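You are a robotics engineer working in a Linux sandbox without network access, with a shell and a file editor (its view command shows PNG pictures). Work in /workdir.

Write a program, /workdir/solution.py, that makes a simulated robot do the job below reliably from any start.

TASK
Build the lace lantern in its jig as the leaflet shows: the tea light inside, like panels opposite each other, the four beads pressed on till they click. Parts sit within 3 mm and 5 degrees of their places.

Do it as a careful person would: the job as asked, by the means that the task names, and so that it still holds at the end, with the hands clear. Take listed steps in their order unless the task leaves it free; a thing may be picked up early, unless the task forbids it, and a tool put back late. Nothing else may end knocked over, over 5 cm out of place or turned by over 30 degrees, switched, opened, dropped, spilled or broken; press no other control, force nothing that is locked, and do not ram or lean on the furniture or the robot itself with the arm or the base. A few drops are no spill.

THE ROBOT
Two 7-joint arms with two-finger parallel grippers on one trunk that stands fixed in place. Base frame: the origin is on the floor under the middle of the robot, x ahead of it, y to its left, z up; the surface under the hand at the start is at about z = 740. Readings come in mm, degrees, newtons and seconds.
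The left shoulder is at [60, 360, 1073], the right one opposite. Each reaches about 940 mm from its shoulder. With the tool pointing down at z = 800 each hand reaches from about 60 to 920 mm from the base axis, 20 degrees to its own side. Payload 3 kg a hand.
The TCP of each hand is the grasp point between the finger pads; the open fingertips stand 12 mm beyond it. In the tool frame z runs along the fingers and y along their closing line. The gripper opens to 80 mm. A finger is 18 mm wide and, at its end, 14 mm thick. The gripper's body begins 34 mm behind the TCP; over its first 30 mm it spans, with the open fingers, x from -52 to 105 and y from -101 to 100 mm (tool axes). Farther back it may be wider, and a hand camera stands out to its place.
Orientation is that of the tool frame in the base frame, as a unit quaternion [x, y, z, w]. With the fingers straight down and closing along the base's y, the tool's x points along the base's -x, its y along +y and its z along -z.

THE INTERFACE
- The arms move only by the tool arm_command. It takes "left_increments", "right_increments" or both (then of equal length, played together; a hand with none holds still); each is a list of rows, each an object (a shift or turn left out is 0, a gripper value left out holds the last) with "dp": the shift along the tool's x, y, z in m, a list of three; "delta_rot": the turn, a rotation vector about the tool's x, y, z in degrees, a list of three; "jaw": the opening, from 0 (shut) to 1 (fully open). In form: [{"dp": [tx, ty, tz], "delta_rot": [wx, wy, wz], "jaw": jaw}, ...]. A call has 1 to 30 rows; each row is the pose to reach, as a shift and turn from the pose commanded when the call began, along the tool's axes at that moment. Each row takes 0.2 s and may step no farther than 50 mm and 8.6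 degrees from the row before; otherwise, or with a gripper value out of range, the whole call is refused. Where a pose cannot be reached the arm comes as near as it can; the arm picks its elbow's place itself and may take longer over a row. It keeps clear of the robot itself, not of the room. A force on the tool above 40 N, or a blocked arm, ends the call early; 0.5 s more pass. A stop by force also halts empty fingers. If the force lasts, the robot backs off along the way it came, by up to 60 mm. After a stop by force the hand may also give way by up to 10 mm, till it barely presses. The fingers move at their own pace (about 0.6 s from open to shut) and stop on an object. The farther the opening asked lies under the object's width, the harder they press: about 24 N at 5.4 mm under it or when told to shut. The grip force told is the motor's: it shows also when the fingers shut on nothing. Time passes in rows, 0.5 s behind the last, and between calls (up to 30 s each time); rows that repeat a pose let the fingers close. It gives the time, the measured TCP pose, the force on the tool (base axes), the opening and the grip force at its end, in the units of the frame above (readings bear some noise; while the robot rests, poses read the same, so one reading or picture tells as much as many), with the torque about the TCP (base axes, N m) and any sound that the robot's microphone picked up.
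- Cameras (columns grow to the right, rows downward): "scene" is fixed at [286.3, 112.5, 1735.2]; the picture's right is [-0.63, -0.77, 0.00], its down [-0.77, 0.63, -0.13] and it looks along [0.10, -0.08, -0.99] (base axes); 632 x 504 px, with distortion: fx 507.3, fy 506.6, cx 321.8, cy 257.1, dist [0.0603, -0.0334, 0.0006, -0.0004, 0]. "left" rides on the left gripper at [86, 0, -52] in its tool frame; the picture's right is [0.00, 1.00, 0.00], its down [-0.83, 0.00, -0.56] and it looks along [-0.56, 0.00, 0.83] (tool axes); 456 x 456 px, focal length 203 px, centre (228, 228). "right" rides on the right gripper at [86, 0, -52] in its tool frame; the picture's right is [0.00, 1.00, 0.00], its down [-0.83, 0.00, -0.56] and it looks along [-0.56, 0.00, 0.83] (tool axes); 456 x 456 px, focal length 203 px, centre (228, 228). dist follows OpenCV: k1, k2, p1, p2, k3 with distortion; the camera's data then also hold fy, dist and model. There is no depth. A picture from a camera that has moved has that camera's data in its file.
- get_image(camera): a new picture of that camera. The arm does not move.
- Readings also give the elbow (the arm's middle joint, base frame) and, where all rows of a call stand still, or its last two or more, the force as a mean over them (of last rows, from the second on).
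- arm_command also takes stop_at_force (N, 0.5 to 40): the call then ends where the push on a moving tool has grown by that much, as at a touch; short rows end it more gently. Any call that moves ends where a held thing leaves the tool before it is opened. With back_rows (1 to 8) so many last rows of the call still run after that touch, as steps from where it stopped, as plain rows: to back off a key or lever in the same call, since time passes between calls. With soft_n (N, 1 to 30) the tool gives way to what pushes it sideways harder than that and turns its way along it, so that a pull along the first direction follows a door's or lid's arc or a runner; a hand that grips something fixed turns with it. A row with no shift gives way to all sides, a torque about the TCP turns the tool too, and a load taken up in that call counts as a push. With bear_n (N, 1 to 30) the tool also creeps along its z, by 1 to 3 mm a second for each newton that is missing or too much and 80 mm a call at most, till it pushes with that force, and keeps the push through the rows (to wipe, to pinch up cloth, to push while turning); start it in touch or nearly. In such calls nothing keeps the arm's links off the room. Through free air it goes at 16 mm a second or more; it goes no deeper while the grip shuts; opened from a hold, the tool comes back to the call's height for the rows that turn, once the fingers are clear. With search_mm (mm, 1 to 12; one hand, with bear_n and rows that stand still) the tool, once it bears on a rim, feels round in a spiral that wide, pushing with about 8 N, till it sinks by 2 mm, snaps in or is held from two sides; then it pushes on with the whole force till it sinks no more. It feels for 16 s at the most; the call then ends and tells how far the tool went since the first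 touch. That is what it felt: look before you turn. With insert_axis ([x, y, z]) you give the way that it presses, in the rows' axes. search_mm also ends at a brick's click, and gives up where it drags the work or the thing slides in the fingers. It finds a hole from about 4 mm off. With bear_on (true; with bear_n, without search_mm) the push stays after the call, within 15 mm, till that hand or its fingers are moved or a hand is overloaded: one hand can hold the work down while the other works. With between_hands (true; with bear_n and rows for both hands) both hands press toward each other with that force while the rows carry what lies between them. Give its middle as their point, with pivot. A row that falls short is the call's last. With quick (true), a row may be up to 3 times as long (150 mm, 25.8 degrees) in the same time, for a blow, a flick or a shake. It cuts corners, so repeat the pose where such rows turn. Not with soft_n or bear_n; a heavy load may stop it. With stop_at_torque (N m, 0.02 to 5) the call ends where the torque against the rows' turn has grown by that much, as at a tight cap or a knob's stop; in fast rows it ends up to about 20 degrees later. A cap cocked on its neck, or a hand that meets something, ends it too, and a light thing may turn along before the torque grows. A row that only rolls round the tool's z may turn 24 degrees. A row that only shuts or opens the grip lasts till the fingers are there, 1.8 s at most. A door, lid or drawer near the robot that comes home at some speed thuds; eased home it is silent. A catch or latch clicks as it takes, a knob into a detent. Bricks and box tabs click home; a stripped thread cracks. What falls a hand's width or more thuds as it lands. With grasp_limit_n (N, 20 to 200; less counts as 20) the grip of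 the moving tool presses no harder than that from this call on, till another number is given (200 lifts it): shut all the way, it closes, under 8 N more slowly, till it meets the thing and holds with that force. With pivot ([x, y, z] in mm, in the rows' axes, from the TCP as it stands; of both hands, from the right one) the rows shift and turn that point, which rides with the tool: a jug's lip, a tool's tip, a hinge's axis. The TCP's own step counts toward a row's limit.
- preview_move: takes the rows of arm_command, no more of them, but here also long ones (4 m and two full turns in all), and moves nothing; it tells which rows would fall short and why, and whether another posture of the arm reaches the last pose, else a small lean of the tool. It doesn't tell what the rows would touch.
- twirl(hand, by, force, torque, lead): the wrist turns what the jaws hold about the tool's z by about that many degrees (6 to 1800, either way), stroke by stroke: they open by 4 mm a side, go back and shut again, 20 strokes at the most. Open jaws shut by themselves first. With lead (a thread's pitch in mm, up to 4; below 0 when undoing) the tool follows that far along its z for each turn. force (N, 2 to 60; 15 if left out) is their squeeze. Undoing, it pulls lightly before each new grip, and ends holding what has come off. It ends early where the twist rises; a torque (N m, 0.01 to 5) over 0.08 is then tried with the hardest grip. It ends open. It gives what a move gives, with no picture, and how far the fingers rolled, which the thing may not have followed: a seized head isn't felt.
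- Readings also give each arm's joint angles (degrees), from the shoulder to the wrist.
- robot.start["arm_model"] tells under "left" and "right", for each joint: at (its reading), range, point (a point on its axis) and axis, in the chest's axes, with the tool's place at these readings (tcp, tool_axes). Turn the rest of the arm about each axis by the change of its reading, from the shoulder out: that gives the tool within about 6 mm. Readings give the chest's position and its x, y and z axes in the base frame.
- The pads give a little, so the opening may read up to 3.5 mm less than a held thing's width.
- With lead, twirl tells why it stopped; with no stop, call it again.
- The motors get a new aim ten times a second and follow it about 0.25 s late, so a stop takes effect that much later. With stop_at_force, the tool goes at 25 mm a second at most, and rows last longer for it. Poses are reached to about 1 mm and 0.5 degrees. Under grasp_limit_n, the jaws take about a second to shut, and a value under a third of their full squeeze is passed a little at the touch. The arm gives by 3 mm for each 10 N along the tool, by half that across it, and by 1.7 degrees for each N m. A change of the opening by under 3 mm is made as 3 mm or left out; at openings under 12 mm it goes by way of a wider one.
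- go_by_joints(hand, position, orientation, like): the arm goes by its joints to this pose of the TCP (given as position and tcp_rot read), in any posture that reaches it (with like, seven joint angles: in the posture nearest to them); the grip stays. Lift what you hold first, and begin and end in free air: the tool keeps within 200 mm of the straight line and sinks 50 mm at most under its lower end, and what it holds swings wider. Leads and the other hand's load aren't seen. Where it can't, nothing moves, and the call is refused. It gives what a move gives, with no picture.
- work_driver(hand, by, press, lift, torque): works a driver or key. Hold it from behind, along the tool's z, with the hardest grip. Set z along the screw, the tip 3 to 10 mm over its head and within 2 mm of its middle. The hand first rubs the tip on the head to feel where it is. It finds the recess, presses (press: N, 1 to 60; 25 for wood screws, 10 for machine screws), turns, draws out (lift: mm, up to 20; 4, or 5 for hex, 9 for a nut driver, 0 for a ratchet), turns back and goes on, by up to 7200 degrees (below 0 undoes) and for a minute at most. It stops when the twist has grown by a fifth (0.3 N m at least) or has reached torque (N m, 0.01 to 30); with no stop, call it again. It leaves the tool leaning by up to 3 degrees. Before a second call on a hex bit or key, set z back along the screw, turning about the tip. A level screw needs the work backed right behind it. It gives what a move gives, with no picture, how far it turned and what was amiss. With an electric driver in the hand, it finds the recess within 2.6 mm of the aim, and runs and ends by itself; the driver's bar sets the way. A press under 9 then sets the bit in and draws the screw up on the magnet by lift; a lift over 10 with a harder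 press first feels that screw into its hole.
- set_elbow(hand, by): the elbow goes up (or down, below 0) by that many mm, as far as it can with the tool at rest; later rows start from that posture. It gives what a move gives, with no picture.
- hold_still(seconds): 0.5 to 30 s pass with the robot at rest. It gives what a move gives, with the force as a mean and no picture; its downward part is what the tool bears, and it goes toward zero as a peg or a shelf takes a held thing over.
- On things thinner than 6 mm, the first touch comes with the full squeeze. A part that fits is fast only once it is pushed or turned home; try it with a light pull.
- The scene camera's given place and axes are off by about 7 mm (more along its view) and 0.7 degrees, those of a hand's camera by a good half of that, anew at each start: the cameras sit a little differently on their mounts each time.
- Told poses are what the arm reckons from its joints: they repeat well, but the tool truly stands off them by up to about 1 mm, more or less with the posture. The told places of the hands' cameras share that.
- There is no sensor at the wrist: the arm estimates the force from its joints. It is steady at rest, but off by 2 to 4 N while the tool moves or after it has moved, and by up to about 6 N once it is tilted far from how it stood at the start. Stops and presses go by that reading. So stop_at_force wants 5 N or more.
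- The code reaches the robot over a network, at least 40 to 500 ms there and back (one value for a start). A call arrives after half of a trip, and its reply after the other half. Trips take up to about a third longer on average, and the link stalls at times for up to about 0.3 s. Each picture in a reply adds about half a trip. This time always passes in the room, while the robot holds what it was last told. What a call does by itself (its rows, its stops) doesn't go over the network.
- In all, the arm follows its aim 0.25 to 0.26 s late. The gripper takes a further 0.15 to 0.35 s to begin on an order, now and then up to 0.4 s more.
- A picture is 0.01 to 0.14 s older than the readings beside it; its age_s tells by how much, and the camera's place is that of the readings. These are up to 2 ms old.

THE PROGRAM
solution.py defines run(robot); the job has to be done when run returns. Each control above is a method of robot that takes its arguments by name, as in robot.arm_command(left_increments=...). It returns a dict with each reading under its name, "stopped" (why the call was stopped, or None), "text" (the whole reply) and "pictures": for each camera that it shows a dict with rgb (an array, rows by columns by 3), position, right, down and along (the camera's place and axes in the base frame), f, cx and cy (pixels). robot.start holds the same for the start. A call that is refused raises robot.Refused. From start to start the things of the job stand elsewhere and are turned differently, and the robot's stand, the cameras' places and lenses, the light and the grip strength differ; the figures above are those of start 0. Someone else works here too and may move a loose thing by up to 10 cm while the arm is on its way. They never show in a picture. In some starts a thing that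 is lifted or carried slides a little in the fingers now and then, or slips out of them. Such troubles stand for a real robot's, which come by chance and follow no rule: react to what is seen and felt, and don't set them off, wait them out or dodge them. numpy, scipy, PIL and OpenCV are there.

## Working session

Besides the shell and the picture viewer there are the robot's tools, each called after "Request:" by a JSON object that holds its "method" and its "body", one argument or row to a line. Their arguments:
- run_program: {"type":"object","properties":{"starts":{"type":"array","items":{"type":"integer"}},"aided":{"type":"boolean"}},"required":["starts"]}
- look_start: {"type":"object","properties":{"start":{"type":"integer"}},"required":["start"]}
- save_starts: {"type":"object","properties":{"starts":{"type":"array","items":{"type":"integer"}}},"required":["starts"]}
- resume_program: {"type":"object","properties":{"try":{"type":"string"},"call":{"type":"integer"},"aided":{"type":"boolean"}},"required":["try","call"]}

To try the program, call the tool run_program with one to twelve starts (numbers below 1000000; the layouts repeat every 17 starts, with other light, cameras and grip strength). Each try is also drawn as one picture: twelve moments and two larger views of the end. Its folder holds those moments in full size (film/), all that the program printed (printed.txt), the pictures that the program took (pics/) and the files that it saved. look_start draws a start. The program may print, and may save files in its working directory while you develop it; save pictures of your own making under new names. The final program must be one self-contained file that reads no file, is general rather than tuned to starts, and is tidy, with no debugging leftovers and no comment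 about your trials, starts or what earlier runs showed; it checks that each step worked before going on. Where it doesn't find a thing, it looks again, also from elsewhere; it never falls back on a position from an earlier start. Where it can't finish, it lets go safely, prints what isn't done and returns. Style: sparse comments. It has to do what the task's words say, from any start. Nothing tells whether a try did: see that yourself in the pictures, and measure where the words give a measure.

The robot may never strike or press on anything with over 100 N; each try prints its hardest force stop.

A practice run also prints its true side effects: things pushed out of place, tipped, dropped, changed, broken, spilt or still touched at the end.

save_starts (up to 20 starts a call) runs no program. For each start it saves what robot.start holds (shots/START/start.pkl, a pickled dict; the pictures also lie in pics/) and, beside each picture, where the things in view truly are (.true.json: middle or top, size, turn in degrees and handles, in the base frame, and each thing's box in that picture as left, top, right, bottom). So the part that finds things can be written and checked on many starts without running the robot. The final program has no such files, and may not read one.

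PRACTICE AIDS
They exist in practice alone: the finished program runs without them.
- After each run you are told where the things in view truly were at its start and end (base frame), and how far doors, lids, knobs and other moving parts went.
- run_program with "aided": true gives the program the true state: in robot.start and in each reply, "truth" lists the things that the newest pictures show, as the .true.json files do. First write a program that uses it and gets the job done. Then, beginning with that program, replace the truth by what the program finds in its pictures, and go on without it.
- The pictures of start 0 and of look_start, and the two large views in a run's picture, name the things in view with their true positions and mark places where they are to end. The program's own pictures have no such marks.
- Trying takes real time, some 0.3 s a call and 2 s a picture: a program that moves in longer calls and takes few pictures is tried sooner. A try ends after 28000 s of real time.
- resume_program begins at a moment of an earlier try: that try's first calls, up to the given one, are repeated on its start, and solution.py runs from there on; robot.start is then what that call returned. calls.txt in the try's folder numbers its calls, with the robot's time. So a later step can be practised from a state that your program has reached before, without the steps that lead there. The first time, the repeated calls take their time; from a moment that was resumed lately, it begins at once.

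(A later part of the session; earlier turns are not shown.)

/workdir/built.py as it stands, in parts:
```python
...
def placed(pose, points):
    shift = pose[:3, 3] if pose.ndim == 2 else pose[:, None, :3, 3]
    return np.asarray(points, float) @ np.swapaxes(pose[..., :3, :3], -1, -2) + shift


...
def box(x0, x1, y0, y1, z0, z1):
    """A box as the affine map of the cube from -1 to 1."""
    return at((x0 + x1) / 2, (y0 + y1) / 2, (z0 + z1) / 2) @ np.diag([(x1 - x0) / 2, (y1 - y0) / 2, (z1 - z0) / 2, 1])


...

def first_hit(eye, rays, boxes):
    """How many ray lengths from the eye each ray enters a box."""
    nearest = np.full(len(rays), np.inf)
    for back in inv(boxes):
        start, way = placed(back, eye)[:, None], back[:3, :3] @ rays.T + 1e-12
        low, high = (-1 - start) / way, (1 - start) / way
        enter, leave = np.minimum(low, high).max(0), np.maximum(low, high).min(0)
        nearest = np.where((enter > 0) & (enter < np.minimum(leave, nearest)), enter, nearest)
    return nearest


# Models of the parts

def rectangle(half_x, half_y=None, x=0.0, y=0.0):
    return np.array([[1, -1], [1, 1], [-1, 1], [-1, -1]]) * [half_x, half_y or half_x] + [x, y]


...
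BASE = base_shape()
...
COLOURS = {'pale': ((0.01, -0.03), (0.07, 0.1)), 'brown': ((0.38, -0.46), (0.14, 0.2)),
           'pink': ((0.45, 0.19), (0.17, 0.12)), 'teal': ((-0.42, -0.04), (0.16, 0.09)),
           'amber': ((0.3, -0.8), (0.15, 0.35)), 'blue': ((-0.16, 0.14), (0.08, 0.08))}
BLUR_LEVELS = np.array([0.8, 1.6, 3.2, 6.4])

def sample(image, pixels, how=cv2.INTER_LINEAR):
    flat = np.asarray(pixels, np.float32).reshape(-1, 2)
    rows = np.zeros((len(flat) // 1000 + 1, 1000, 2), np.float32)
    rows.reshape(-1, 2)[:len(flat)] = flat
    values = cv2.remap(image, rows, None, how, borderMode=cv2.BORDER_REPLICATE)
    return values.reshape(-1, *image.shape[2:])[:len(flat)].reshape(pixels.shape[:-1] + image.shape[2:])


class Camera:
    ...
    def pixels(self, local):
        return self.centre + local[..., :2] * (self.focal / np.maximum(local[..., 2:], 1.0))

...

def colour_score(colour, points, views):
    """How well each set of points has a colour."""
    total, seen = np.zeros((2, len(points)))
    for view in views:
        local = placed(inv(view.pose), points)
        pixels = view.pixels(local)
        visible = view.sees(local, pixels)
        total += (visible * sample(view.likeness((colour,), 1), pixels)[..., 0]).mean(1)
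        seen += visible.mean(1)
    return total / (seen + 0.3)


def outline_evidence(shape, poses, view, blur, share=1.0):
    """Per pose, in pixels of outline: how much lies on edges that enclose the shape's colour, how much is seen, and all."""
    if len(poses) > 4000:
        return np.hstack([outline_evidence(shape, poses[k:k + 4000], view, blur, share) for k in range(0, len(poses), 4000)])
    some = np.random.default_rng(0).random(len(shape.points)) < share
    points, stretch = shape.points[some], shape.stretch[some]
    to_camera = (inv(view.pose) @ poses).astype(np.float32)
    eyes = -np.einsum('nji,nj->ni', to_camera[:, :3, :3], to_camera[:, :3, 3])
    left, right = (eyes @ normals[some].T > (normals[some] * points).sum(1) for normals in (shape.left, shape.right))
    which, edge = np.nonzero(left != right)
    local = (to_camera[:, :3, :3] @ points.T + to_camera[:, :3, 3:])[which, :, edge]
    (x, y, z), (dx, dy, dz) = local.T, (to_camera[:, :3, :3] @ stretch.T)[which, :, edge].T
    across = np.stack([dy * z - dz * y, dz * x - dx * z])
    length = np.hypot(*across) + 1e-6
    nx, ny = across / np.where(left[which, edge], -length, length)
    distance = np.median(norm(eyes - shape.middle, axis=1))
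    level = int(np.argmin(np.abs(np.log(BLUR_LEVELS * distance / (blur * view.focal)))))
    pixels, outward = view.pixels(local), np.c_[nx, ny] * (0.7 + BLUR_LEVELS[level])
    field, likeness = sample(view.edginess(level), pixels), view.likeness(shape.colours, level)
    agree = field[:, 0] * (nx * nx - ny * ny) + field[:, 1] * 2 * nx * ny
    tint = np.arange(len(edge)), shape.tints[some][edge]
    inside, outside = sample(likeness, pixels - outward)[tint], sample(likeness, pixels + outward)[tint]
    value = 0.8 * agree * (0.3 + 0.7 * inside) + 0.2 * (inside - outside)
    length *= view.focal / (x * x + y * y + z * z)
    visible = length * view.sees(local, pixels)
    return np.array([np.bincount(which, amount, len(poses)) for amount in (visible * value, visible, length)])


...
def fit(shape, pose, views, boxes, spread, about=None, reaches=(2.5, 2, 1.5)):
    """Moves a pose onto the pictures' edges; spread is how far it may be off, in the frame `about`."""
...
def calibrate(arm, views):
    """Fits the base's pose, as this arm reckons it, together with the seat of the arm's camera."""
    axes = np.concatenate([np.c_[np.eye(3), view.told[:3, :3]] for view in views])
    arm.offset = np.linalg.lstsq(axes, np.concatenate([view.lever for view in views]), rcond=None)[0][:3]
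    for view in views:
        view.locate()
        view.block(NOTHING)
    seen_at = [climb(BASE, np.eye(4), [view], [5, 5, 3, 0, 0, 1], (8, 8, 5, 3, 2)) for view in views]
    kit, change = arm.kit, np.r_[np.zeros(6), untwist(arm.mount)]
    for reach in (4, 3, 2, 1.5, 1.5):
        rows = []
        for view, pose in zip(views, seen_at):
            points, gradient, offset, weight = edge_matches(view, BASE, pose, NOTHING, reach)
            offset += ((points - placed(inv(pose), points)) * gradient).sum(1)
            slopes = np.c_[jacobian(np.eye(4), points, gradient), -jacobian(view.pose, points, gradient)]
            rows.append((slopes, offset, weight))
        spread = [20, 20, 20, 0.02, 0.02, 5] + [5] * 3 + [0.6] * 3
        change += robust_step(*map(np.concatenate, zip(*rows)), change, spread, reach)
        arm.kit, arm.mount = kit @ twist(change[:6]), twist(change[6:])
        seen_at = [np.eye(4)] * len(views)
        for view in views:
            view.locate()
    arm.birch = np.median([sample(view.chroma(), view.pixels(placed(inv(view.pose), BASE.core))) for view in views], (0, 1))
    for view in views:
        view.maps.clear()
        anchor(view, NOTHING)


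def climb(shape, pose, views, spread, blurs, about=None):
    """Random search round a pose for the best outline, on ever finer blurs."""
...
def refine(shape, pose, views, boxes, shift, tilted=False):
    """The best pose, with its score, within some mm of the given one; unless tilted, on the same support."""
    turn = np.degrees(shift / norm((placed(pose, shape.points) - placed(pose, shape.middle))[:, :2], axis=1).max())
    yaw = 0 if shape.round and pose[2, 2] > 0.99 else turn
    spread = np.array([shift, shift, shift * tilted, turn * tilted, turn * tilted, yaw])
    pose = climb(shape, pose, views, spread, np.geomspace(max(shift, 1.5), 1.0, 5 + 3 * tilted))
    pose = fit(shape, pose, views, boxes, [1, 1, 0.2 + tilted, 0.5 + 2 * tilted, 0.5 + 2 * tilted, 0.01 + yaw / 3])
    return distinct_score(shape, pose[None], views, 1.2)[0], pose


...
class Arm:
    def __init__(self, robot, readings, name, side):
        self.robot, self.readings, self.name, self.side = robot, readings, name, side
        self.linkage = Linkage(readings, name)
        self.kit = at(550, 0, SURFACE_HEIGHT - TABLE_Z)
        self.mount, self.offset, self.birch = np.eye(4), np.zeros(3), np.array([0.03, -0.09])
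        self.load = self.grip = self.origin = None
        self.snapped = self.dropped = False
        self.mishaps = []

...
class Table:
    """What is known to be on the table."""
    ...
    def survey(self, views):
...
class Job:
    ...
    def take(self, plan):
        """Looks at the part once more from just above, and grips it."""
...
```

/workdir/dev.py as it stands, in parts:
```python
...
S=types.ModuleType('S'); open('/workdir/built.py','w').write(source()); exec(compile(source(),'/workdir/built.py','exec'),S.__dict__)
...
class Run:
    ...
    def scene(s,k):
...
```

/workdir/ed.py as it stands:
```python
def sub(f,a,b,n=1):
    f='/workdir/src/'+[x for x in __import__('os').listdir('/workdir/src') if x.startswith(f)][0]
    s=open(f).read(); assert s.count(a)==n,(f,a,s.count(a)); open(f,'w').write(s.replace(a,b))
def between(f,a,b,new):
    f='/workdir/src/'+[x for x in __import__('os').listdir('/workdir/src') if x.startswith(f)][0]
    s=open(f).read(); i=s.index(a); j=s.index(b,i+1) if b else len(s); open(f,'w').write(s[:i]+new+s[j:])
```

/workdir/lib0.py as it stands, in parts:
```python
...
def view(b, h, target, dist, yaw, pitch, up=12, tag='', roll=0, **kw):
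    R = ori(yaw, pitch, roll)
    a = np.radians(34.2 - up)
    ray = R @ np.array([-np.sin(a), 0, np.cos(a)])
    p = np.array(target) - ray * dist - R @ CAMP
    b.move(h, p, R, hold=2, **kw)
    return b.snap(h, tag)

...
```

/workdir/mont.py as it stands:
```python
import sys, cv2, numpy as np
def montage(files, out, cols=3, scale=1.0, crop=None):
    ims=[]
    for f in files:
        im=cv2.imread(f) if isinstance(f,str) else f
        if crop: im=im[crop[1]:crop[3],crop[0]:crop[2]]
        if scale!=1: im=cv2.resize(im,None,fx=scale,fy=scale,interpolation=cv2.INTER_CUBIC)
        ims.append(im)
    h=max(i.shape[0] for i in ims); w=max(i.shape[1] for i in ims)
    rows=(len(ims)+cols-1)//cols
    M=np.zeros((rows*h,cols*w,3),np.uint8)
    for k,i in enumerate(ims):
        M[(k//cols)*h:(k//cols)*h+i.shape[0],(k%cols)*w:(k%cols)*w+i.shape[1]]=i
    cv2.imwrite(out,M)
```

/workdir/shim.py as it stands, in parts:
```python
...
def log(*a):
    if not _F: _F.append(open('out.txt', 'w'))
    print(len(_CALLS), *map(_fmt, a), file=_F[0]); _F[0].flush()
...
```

Request:
{"method": "run_program", "body": {
  "starts": [1,2,3,4,5,6,7,8,9,10,11,15]
}}

```text
start 1: the simulator could not run this start; take another

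start 2: the simulator could not run this start; take another

start 3: the simulator could not run this start; take another

start 4: the simulator could not run this start; take another

start 5: the simulator could not run this start; take another

start 6: the simulator could not run this start; take another

start 7: the simulator could not run this start; take another

start 8: the simulator could not run this start; take another

start 9: the simulator could not run this start; take another

start 10: the simulator could not run this start; take another

start 11: the simulator could not run this start; take another

start 15: the simulator could not run this start; take another
```

```bash
cd /workdir; ls runs | tail -15; free -m; df -h /workdir | tail -1; du -sh runs
```

```text
014_start0
015_start0
016_start0
017_start1
017_start10
017_start11
017_start15
017_start2
017_start3
017_start4
017_start5
017_start6
017_start7
017_start8
017_start9
               total        used        free      shared  buff/cache   available
Mem:            3984         306        3750          13         104        3678
Swap:              0           0           0
/dev/vda        252G  2.3G   79G   3% /
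881M	runs
```

```bash
cd /workdir && ls -la runs/017_start1 runs/017_start4; for d in runs/017_*; do echo $d $(ls $d | tr '\n' ' ') $(tail -n 1 $d/out.txt 2>/dev/null | cut -c1-100); done; dmesg 2>/dev/null | tail -5
```

```text
runs/017_start1:
total 100
drwxr-xr-x  4 agent agent  4096 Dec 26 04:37 .
drwxr-xr-x 40 agent agent  4096 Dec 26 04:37 ..
drwxr-xr-x  2 agent agent  4096 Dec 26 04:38 .link
-rw-r--r--  1 agent agent   817 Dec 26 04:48 out.txt
drwxr-xr-x  2 agent agent  4096 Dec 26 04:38 pics
-rw-r--r--  1 agent agent     0 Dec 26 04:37 printed.txt
-rw-r--r--  1 agent agent 79580 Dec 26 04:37 solution.py

runs/017_start4:
total 100
drwxr-xr-x  4 agent agent  4096 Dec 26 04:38 .
drwxr-xr-x 40 agent agent  4096 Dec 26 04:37 ..
drwxr-xr-x  2 agent agent  4096 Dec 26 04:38 .link
-rw-r--r--  1 agent agent   804 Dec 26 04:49 out.txt
drwxr-xr-x  2 agent agent  4096 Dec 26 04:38 pics
-rw-r--r--  1 agent agent     0 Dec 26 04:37 printed.txt
-rw-r--r--  1 agent agent 79580 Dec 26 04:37 solution.py
runs/017_start1 out.txt pics printed.txt solution.py 32 spot roof [0.60, [ -41.23 -310.44 -17.79 -0.03 -0.05 21.7 ]]
runs/017_start10 out.txt pics printed.txt solution.py 34 spot roof [0.61, [ -82.19 -329.55 -17.9 -0. 0.18 54.45]]
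runs/017_start11 out.txt pics printed.txt solution.py 32 spot frame [0.76, [-109.72 229.57 -10.38 0.35 -0.3 -0.12]]
runs/017_start15 out.txt pics printed.txt solution.py 32 spot frame [0.74, [-109.95 229.37 -9.92 -0.41 0.03 0.12]]
runs/017_start2 out.txt pics printed.txt solution.py 32 spot roof [0.58, [-128.96 -286.28 -17.66 0.31 -0.18 56.86]]
runs/017_start3 out.txt pics printed.txt solution.py 32 spot pink panel [0.54, [ 74.11 -159.49 -18.19 0.68 0.3 89.83]] [0.52, [ -29.07 -160.1 -17.81 0.27
runs/017_start4 out.txt pics printed.txt solution.py 32 spot roof [0.60, [ 44.64 -293.38 -17.7 0.45 -0.21 -1.51]]
runs/017_start5 out.txt pics printed.txt solution.py 34 spot roof [0.59, [ -39.15 -314.1 -17.84 -0.14 0.01 34.88]]
runs/017_start6 out.txt pics printed.txt solution.py 32 spot roof [0.58, [ -73.93 -296.3 -17.79 0.06 0.16 13.65]]
runs/017_start7 out.txt pics printed.txt solution.py 34 spot roof [0.57, [ 28.27 -282.36 -17.81 0.25 -0.04 5.23]]
runs/017_start8 out.txt pics printed.txt solution.py 34 spot roof [0.60, [ 13.23 -301.08 -17.77 0.13 -0.19 77.27]]
runs/017_start9 out.txt pics printed.txt solution.py 34 spot roof [0.58, [ -98.11 -312.3 -17.9 0.12 0.13 86.47]]
```

```bash
cd /workdir && grep cpu runs/016_start0/out.txt; ps aux | grep -c solution; cat t10.py; cat runs/017_start1/out.txt | cut -c1-150; ls -la --time-style=full-iso runs/017_start1/pics | tail -3; ls -la runs/017_start1/.link; nproc
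```

```text
511 cpu 196.19
1
from dev import *
from numpy.linalg import inv,norm
S.log=lambda *a: print(*a) if 0 else None
for n in map(int,sys.argv[1:]):
    B,arms,V,parts=setup(n); views=[v for v in V[:14] if v.tag!='cal 240 0 -25']; t=time.time()
    T=S.Table(); T.survey(views); out=[]
    for p in T.parts[1:]:
        e=min([S.misfit(p.shape,p.pose,Q)[1:] for k,Q in parts if k==p.name]); out.append(f'{p.name[:4]} {p.score:.2f}/{e[0]:.1f}/{e[1]:.0f}')
    print(n,len(out),*out,round(time.time()-t),sep='|')
    pickle.dump(([(p.name,p.pose,p.score) for p in T.parts],T.fixtures,T.mat,B,parts),open(f'v/tab{n}.pkl','wb')); sys.stdout.flush(); continue
    A2=[S.Arm(None,{},'left',1),S.Arm(None,{},'right',-1)]
    for a in A2: a.kit=S.at(*B)
    out=[]; t=time.time()
    for name,seat in S.STEPS:
        ps=[pl for p in T.loose(name) for pl in S.plans(A2,p,p.pose,seat,T.obstacles(p))]
        if not ps: out.append(name+' NONE'); p=T.loose(name)[0]; p.pose=p.seat=seat; continue
        pl=min(ps,key=lambda p:p.cost); pl.part.pose=pl.part.seat=seat
        out.append(f'{name[:4]} {pl.arm.name[0]} {pl.cost:.1f} {np.degrees(np.arccos(-pl.grasp[2,2])):.0f}/{np.degrees(np.arccos(-pl.end[2,2])):.0f}')
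    print('   ',*out,round(time.time()-t),sep='|',flush=True)
0 == survey 0.00
6 base 0.50 [-44.68 -16.44 0.07 -0.29 0.01 -0.11]
19 cal left [503.99 -15.3 766.38 -0. -0. -0.15] [ 2.83 -2.44 -1.13 -0.22 0.05 0.07] [0.11, 0.14, 0.37, 0.08, 0.10, 0.19, 0.26]
32 cal right [504.38 -14.39 766.37 0. 0. 0.14] [ 0.99 -1.84 0.43 -0.2 -0.53 -0.52] [0.08, 0.08, 0.34, 0.11, 0.22, 0.07, 0.09]
32 spot post [0.50, [ 0.51 130.02 -4.14 -0.15 -0.16 86.68]] [0.49, [ 59.98 129.89 -4.09 -0.08 -0.18 90.34]] [0.48, [ 0.19 189.59 -4.11 0.05 -0.23 -0.9
32 spot teal panel [0.52, [ 24.21 -160.8 -17.81 -0.87 -0.09 90.14]] [0.50, [ -81.24 -159.98 -17.9 0.22 0.16 89.75]]
32 spot pink panel [0.56, [ 73.92 -159.63 -18.15 0.63 0.54 89.91]] [0.50, [ -29.21 -160.09 -17.75 0.06 0.28 89.82]]
32 spot roof [0.60, [ -41.23 -310.44 -17.79 -0.03 -0.05 21.7 ]]
-rw-r--r-- 1 agent agent 315229 1970-01-01 00:00:00.000000000 +0000 036_right.png
-rw-r--r-- 1 agent agent    197 1970-01-01 00:00:00.000000000 +0000 038_right.json
-rw-r--r-- 1 agent agent 325455 1970-01-01 00:00:00.000000000 +0000 038_right.png
total 272
drwxr-xr-x 2 agent agent 4096 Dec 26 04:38 .
drwxr-xr-x 4 agent agent 4096 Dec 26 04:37 ..
-rw-r--r-- 1 agent agent 3037 Jan  1  1970 answer0
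-rw-r--r-- 1 agent agent 1677 Jan  1  1970 answer1
-rw-r--r-- 1 agent agent 1577 Jan  1  1970 answer10
-rw-r--r-- 1 agent agent   86 Jan  1  1970 answer11
-rw-r--r-- 1 agent agent 1571 Jan  1  1970 answer12
-rw-r--r-- 1 agent agent   86 Jan  1  1970 answer13
-rw-r--r-- 1 agent agent 1571 Jan  1  1970 answer14
-rw-r--r-- 1 agent agent   86 Jan  1  1970 answer15
-rw-r--r-- 1 agent agent 1585 Jan  1  1970 answer16
-rw-r--r-- 1 agent agent   86 Jan  1  1970 answer17
-rw-r--r-- 1 agent agent 1593 Jan  1  1970 answer18
-rw-r--r-- 1 agent agent   86 Jan  1  1970 answer19
-rw-r--r-- 1 agent agent 1569 Jan  1  1970 answer2
-rw-r--r-- 1 agent agent 1587 Jan  1  1970 answer20
-rw-r--r-- 1 agent agent 1581 Jan  1  1970 answer21
-rw-r--r-- 1 agent agent   88 Jan  1  1970 answer22
-rw-r--r-- 1 agent agent 1603 Jan  1  1970 answer23
-rw-r--r-- 1 agent agent   88 Jan  1  1970 answer24
-rw-r--r-- 1 agent agent 1571 Jan  1  1970 answer25
-rw-r--r-- 1 agent agent   88 Jan  1  1970 answer26
-rw-r--r-- 1 agent agent 1569 Jan  1  1970 answer27
-rw-r--r-- 1 agent agent   88 Jan  1  1970 answer28
-rw-r--r-- 1 agent agent 1589 Jan  1  1970 answer29
-rw-r--r-- 1 agent agent   86 Jan  1  1970 answer3
-rw-r--r-- 1 agent agent   88 Jan  1  1970 answer30
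-rw-r--r-- 1 agent agent 1609 Jan  1  1970 answer31
-rw-r--r-- 1 agent agent   88 Jan  1  1970 answer32
-rw-r--r-- 1 agent agent 1697 Jan  1  1970 answer4
-rw-r--r-- 1 agent agent 1589 Jan  1  1970 answer5
-rw-r--r-- 1 agent agent   88 Jan  1  1970 answer6
-rw-r--r-- 1 agent agent 1593 Jan  1  1970 answer7
-rw-r--r-- 1 agent agent 1583 Jan  1  1970 answer8
-rw-r--r-- 1 agent agent   86 Jan  1  1970 answer9
-rw-r--r-- 1 agent agent  357 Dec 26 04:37 call1
-rw-r--r-- 1 agent agent  379 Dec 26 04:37 call10
-rw-r--r-- 1 agent agent   64 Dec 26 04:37 call11
-rw-r--r-- 1 agent agent  388 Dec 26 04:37 call12
-rw-r--r-- 1 agent agent   64 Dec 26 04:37 call13
-rw-r--r-- 1 agent agent  391 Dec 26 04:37 call14
-rw-r--r-- 1 agent agent   64 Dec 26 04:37 call15
-rw-r--r-- 1 agent agent  386 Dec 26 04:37 call16
-rw-r--r-- 1 agent agent   64 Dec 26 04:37 call17
-rw-r--r-- 1 agent agent  385 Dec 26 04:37 call18
-rw-r--r-- 1 agent agent   64 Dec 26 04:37 call19
-rw-r--r-- 1 agent agent  319 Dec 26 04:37 call2
-rw-r--r-- 1 agent agent  400 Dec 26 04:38 call20
-rw-r--r-- 1 agent agent  382 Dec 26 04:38 call21
-rw-r--r-- 1 agent agent   65 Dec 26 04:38 call22
-rw-r--r-- 1 agent agent  381 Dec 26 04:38 call23
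-rw-r--r-- 1 agent agent   65 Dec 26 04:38 call24
-rw-r--r-- 1 agent agent  386 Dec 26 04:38 call25
-rw-r--r-- 1 agent agent   65 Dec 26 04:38 call26
-rw-r--r-- 1 agent agent  391 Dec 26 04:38 call27
-rw-r--r-- 1 agent agent   65 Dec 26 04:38 call28
-rw-r--r-- 1 agent agent  394 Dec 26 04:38 call29
-rw-r--r-- 1 agent agent   64 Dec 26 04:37 call3
-rw-r--r-- 1 agent agent   65 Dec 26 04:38 call30
-rw-r--r-- 1 agent agent  392 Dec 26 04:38 call31
-rw-r--r-- 1 agent agent   65 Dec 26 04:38 call32
-rw-r--r-- 1 agent agent  431 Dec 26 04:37 call4
-rw-r--r-- 1 agent agent  321 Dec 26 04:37 call5
-rw-r--r-- 1 agent agent   65 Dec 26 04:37 call6
-rw-r--r-- 1 agent agent  391 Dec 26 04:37 call7
-rw-r--r-- 1 agent agent  378 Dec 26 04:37 call8
-rw-r--r-- 1 agent agent   64 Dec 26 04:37 call9
-rw-r--r-- 1 agent agent    5 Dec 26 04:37 pid
-rw-r--r-- 1 agent agent    0 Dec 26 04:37 up
2
```

```bash
cd /workdir && cat > t17.py <<'EOF'
from dev import *
import cProfile,pstats,resource,os
R=Run('016_start0'); e,job,views,_=R.scene(0)
T=S.Table(); t=time.time(); c=time.process_time()
pr=cProfile.Profile(); pr.enable(); T.survey(views); pr.disable()
print(len(views),time.time()-t,time.process_time()-c,os.times()[:2],resource.getrusage(0).ru_maxrss/1e3,len(T.parts))
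pstats.Stats(pr).sort_stats('cumtime').print_stats(28)
EOF
env | grep -i -E "omp|blas|malloc"; python3 t17.py | cut -c1-150 | grep -v '^$'; python3 -c "
import numpy,cv2,scipy; print(numpy.__version__,cv2.__version__,scipy.__version__,cv2.getNumThreads())"
```

```text
14 72.85345959663391 76.85667095 (77.85, 0.61) 502.98 15
         6541623 function calls (6541243 primitive calls) in 72.853 seconds
   Ordered by: cumulative time
   List reduced from 243 to 28 due to restriction <28>
   ncalls  tottime  percall  cumtime  percall filename:lineno(function)
        1    0.004    0.004   72.853   72.853 /workdir/built.py:909(survey)
       12    0.000    0.000   43.897    3.658 /workdir/built.py:890(spot)
        7    0.024    0.003   43.892    6.270 /workdir/built.py:543(search)
9506/9128   18.498    0.002   38.062    0.004 /workdir/built.py:354(outline_evidence)
       84    0.011    0.000   36.479    0.434 /workdir/built.py:502(refine)
       24    0.004    0.000   25.562    1.065 /workdir/built.py:903(follow)
       84    0.092    0.001   22.026    0.262 /workdir/built.py:486(climb)
     3976   16.078    0.004   21.765    0.005 /workdir/built.py:104(first_hit)
      420    0.144    0.000   21.669    0.052 /workdir/built.py:400(support)
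     3760    0.080    0.000   18.260    0.005 {built-in method builtins.sum}
      232    0.006    0.000   16.724    0.072 /workdir/built.py:382(outline_score)
     3480    0.029    0.000   16.696    0.005 /workdir/built.py:386(<genexpr>)
      448    0.314    0.001   15.847    0.035 /workdir/built.py:306(block)
        8    0.025    0.003   12.832    1.604 /workdir/built.py:517(candidates)
       84    0.087    0.001   12.294    0.146 /workdir/built.py:437(fit)
     3528    0.581    0.000   11.699    0.003 /workdir/built.py:407(edge_matches)
       10    0.002    0.000    9.197    0.920 /workdir/built.py:519(best)
     3528    0.582    0.000    9.167    0.003 /workdir/built.py:268(edges)
       93    0.006    0.000    7.564    0.081 /workdir/built.py:390(distinct_score)
    48832    0.835    0.000    7.015    0.000 /workdir/built.py:243(sample)
    48832    5.101    0.000    5.101    0.000 {remap}
     9702    0.782    0.000    4.609    0.000 /workdir/built.py:315(sees)
   512362    4.417    0.000    4.417    0.000 {method 'reduce' of 'numpy.ufunc' objects}
   215843    2.646    0.000    3.405    0.000 /workdir/built.py:61(placed)
        1    0.101    0.101    3.122    3.122 /workdir/built.py:574(find_leaflet)
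    13230    3.028    0.000    3.028    0.000 /workdir/built.py:261(shows)
    13230    2.999    0.000    2.999    0.000 /workdir/built.py:258(pixels)
       17    0.040    0.002    2.413    0.142 /workdir/built.py:342(colour_score)
2.3.5 4.12.0 1.16.1 2
```

```bash
cd /workdir && sed -n '/def chroma/,/def edginess/p' src/b_see.py; grep -n "logs\|\.rgb\|\.maps" src/*.py dev.py | cut -c1-170
```

```text
    def chroma(self):
        logs = cv2.GaussianBlur(self.logs, (0, 0), 0.8)
        return logs[..., [0, 2]] - logs[..., 1:2]

    def likeness(self, colours, level):
        """One layer for each of the colours."""
        if (colours, level) not in self.maps:
            means, spreads = np.array([COLOURS[colour] for colour in colours]).swapaxes(0, 1)
            distance = (((self.chroma()[:, :, None] - self.arm.birch - means) / spreads) ** 2).sum(-1)
            match = cv2.GaussianBlur(np.exp(-distance ** 2 / 8).astype(np.float32), (0, 0), BLUR_LEVELS[level] - 0.3)
            self.maps[colours, level] = np.atleast_3d(match)
        return self.maps[colours, level]

    def edginess(self, level):
src/b_see.py:61:        self.rgb = picture['rgb'].astype(np.float32)
src/b_see.py:62:        self.logs = np.log(self.rgb + 8)
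src/b_see.py:66:        self.maps, self.depth = {}, np.full((2, 2), 1e4, np.float32)
src/b_see.py:67:        super().__init__(None, None, picture['f'], (picture['cx'], picture['cy']), self.rgb.shape[1::-1])
src/b_see.py:78:        rows, columns = (np.arange(1, length, 3) for length in self.rgb.shape[:2])
src/b_see.py:88:        logs = cv2.GaussianBlur(self.logs, (0, 0), 0.8)
src/b_see.py:89:        return logs[..., [0, 2]] - logs[..., 1:2]
src/b_see.py:93:        if (colours, level) not in self.maps:
src/b_see.py:97:            self.maps[colours, level] = np.atleast_3d(match)
src/b_see.py:98:        return self.maps[colours, level]
src/b_see.py:102:        if level not in self.maps:
src/b_see.py:104:            logs = cv2.GaussianBlur(self.logs, (0, 0), blur)
src/b_see.py:105:            dx, dy = (cv2.Sobel(logs, cv2.CV_32F, k, 1 - k, ksize=1) for k in (1, 0))
src/b_see.py:107:            self.maps[level] = (np.dstack([xx - yy, 2 * xy]) / (xx + yy + (0.06 / blur) ** 2)[..., None]).astype(np.float32)
src/b_see.py:108:        return self.maps[level]
src/b_see.py:181:    profile = sum(sample(view.rgb, line + k * normal[:, None, ::-1] * [1, -1], cv2.INTER_CUBIC) for k in (-0.8, 0, 0.8)) / 3
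src/b_see.py:251:        view.maps.clear()
src/c_find.py:89:            grey = view.logs.mean(-1)
dev.py:8:    im=cv2.resize(np.clip(view.rgb[...,::-1]*gain,0,255).astype(np.uint8),None,fx=scale,fy=scale,interpolation=cv2.INTER_CUBIC)
dev.py:87:    im=cv2.resize(np.clip(view.rgb[...,::-1]*gain,0,255).astype(np.uint8),None,fx=scale,fy=scale,interpolation=cv2.INTER_CUBIC)
```

```bash
cd /workdir && python3 - <<'EOF'
from ed import *
between('a','def first_hit','# Models of the parts','''def first_hit(eye, rays, boxes):
    """How many ray lengths from the eye each ray enters a box."""
    nearest, rays = np.full(len(rays), np.inf, np.float32), rays.T.astype(np.float32)
    middles = np.float32(boxes[:, :3, 3] - eye)
    tangents = (middles ** 2).sum(1) - (boxes[:, :3, :3] ** 2).sum((1, 2))
    near = middles @ (rays / norm(rays, axis=0)) > np.where(tangents > 0, np.abs(tangents) ** 0.5, -np.inf)[:, None]
    for back, some in zip(np.float32(inv(boxes[near.any(1)])), map(np.flatnonzero, near[near.any(1)])):
        start, way = np.float32(placed(back, eye))[:, None], back[:3, :3] @ rays.take(some, 1) + 1e-12
        low, high = (-1 - start) / way, (1 - start) / way
        enter, leave = np.minimum(low, high).max(0), np.maximum(low, high).min(0)
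        hit = (enter > 0) & (enter < np.minimum(leave, nearest[some]))
        nearest[some[hit]] = enter[hit]
    return nearest


''')
sub('b',"        self.logs = np.log(self.rgb + 8)\n","")
between('b',"    def chroma(self):","def colour_score",'''    def logs(self, blur):
        return cv2.GaussianBlur(cv2.log(self.rgb + 8), (0, 0), blur)

    def chroma(self):
        red, green, blue = cv2.split(self.logs(0.8))
        return red - green, blue - green

    def likeness(self, colours, level, pixels):
        """How near the pixels come to each of the colours, up to 1."""
        if colours not in self.maps:
            chroma = self.chroma()
            distances = [sum(((layer - birch - mean) / spread) ** 2 for layer, birch, mean, spread in zip(chroma, self.arm.birch, *COLOURS[colour]))
                         for colour in colours]
            self.maps[colours] = np.uint8(255 * np.exp(-np.minimum(np.dstack(distances), 9) ** 2 / 8))
        if (colours, level) not in self.maps:
            self.maps[colours, level] = np.atleast_3d(cv2.GaussianBlur(self.maps[colours], (0, 0), BLUR_LEVELS[level] - 0.3))
        return sample(self.maps[colours, level], pixels) / np.float32(255)

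    def edginess(self, level, pixels):
        """The direction of edges as cosine and sine of the doubled angle, fading where there is none."""
        if level not in self.maps:
            logs = self.logs(BLUR_LEVELS[level])
            dx, dy = (cv2.Sobel(logs, cv2.CV_32F, k, 1 - k, ksize=1) for k in (1, 0))
            xx, yy, xy = (sum(cv2.split(product)) for product in (dx * dx, dy * dy, dx * dy))
            total = xx + yy + (0.06 / BLUR_LEVELS[level]) ** 2
            self.maps[level] = np.uint8(128.5 + 127 * np.dstack([(xx - yy) / total, 2 * xy / total]))
        return (sample(self.maps[level], pixels) - np.float32(128)) / 127


''')
sub('b',"sample(view.likeness((colour,), 1), pixels)[..., 0]","view.likeness((colour,), 1, pixels)[..., 0]")
sub('b',"field, likeness = sample(view.edginess(level), pixels), view.likeness(shape.colours, level)","field = view.edginess(level, pixels)")
sub('b',"inside, outside = sample(likeness, pixels - outward)[tint], sample(likeness, pixels + outward)[tint]",
 "inside, outside = (view.likeness(shape.colours, level, pixels + way * outward)[tint] for way in (-1, 1))")
sub('b',"BLUR_LEVELS = np.array([0.8, 1.6, 3.2, 6.4])","BLUR_LEVELS = (0.8, 1.6, 3.2, 6.4)")
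sub('b',"np.log(BLUR_LEVELS * distance / (blur * view.focal))","np.log(np.divide(BLUR_LEVELS, blur * view.focal / distance))")
sub('b',"    arm.birch = np.median([sample(view.chroma(), view.pixels(placed(inv(view.pose), BASE.core))) for view in views], (0, 1))",
"    samples = [sample(np.dstack(view.chroma()), view.pixels(placed(inv(view.pose), BASE.core))) for view in views]\n    arm.birch = np.median(samples, (0, 1))")
sub('c',"""            grey = view.logs.mean(-1)
            detail = np.tanh(10 * (cv2.GaussianBlur(grey, (0, 0), blur) - cv2.GaussianBlur(grey, (0, 0), 4 * blur)))
""","""            detail = np.tanh(3.3 * sum(cv2.split(view.logs(blur) - view.logs(4 * blur))))
""")
sub('c',"""    pose = climb(shape, pose, views, spread, np.geomspace(max(shift, 1.5), 1.0, 5 + 3 * tilted))
    pose = fit(shape, pose, views, boxes,""","""    best = sorted(views, key=lambda view: -outline_evidence(shape, pose[None], view, 2)[1, 0])[:6]
    pose = climb(shape, pose, best, spread, np.geomspace(max(shift, 1.5), 1.0, 5 + 3 * tilted))
    pose = fit(shape, pose, best, boxes,""")
sub('d',"np.array([0.03, -0.09])","np.float32([0.03, -0.09])")
EOF
python3 t17.py | cut -c1-150 | grep -v '^$'
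```

```text
14 47.033705711364746 56.615454359 (57.24, 0.44) 272.888 15
         3228889 function calls (3228372 primitive calls) in 47.034 seconds
   Ordered by: cumulative time
   List reduced from 250 to 28 due to restriction <28>
   ncalls  tottime  percall  cumtime  percall filename:lineno(function)
        1    0.002    0.002   47.034   47.034 /workdir/built.py:918(survey)
       12    0.000    0.000   33.571    2.798 /workdir/built.py:899(spot)
        7    0.027    0.004   33.563    4.795 /workdir/built.py:553(search)
7322/6944   13.567    0.002   29.946    0.004 /workdir/built.py:362(outline_evidence)
2035/1898    0.146    0.000   19.682    0.010 {built-in method builtins.sum}
      232    0.007    0.000   18.832    0.081 /workdir/built.py:390(outline_score)
     3480    0.041    0.000   18.791    0.005 /workdir/built.py:394(<genexpr>)
       84    0.008    0.000   18.424    0.219 /workdir/built.py:511(refine)
        8    0.027    0.003   13.584    1.698 /workdir/built.py:527(candidates)
       84    0.108    0.001   10.657    0.127 /workdir/built.py:495(climb)
      420    0.083    0.000   10.231    0.024 /workdir/built.py:408(support)
       24    0.004    0.000   10.165    0.424 /workdir/built.py:912(follow)
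       10    0.002    0.000    9.465    0.947 /workdir/built.py:529(best)
       93    0.010    0.000    9.418    0.101 /workdir/built.py:398(distinct_score)
     1960    3.326    0.002    6.306    0.003 /workdir/built.py:104(first_hit)
      448    0.375    0.001    6.179    0.014 /workdir/built.py:309(block)
    34048    0.705    0.000    5.043    0.000 /workdir/built.py:247(sample)
     7518    0.753    0.000    3.961    0.001 /workdir/built.py:318(sees)
    21714    1.505    0.000    3.848    0.000 /workdir/built.py:383(<genexpr>)
       84    0.056    0.001    3.741    0.045 /workdir/built.py:445(fit)
    34048    3.689    0.000    3.689    0.000 {remap}
     1512    0.297    0.000    3.335    0.002 /workdir/built.py:415(edge_matches)
        1    0.112    0.112    3.073    3.073 /workdir/built.py:584(find_leaflet)
    14714    0.374    0.000    2.946    0.000 /workdir/built.py:328(likeness)
       17    0.045    0.003    2.613    0.154 /workdir/built.py:350(colour_score)
     9030    2.506    0.000    2.506    0.000 /workdir/built.py:262(pixels)
     9030    2.435    0.000    2.435    0.000 /workdir/built.py:265(shows)
     7238    0.447    0.000    2.357    0.000 /workdir/built.py:339(edginess)
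```

Request:
{"method": "run_program", "body": {
  "starts": [0],
  "aided": true
}}

```text
start 0: the program ran to its end; ended at 0 s after 0 calls; force stops 0; side effects: none; picture: runs/018_start0/film.png
truly, at the start (base frame, mm): lantern post middle [564.0, 115.0, 813.0], turned -90.0 degrees; lantern post middle [564.0, 175.0, 813.0], turned -90.0 degrees; lantern post middle [504.0, 115.0, 813.0], turned -90.0 degrees; lantern post middle [504.0, 175.0, 813.0], turned -90.0 degrees; pink lace panel middle [579.0, -175.0, 796.0], turned -90.0 degrees; pink lace panel middle [475.0, -175.0, 796.0], turned -90.0 degrees; teal lace panel middle [527.0, -175.0, 796.0], turned -90.0 degrees; teal lace panel middle [423.0, -175.0, 796.0], turned -90.0 degrees; battery tea light middle [388.0, -24.0, 767.0], turned 102.0 degrees; lantern top frame middle [394.0, 215.0, 760.0], turned -90.0 degrees; lantern roof middle [548.0, -306.0, 771.0], turned 118.0 degrees; pearl end bead middle [623.0, 61.0, 749.0], turned 47.0 degrees; pearl end bead middle [455.0, 134.0, 757.0], turned -22.0 degrees; pearl end bead middle [342.0, 110.0, 757.0], turned -60.0 degrees; pearl end bead middle [337.0, -244.0, 757.0], turned 175.0 degrees; lantern leaflet middle [781.0, -99.0, 873.0], turned -93.0 degrees
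truly, at the end (base frame, mm): lantern post middle [564.0, 115.0, 813.0], turned -90.0 degrees; lantern post middle [564.0, 175.0, 813.0], turned -90.0 degrees; lantern post middle [504.0, 115.0, 813.0], turned -90.0 degrees; lantern post middle [504.0, 175.0, 813.0], turned -90.0 degrees; pink lace panel middle [579.0, -175.0, 796.0], turned -90.0 degrees; pink lace panel middle [475.0, -175.0, 796.0], turned -90.0 degrees; teal lace panel middle [527.0, -175.0, 796.0], turned -90.0 degrees; teal lace panel middle [423.0, -175.0, 796.0], turned -90.0 degrees; battery tea light middle [388.0, -24.0, 767.0], turned 102.0 degrees; lantern top frame middle [394.0, 215.0, 760.0], turned -90.0 degrees; lantern roof middle [548.0, -306.0, 771.0], turned 118.0 degrees; pearl end bead middle [623.0, 61.0, 749.0], turned 47.0 degrees; pearl end bead middle [455.0, 134.0, 757.0], turned -22.0 degrees; pearl end bead middle [342.0, 110.0, 757.0], turned -60.0 degrees; pearl end bead middle [337.0, -244.0, 757.0], turned 175.0 degrees; lantern leaflet middle [781.0, -99.0, 873.0], turned -93.0 degrees
{'OPENBLAS_NUM_THREADS': '1', 'OMP_NUM_THREADS': '1'} 2 1
```

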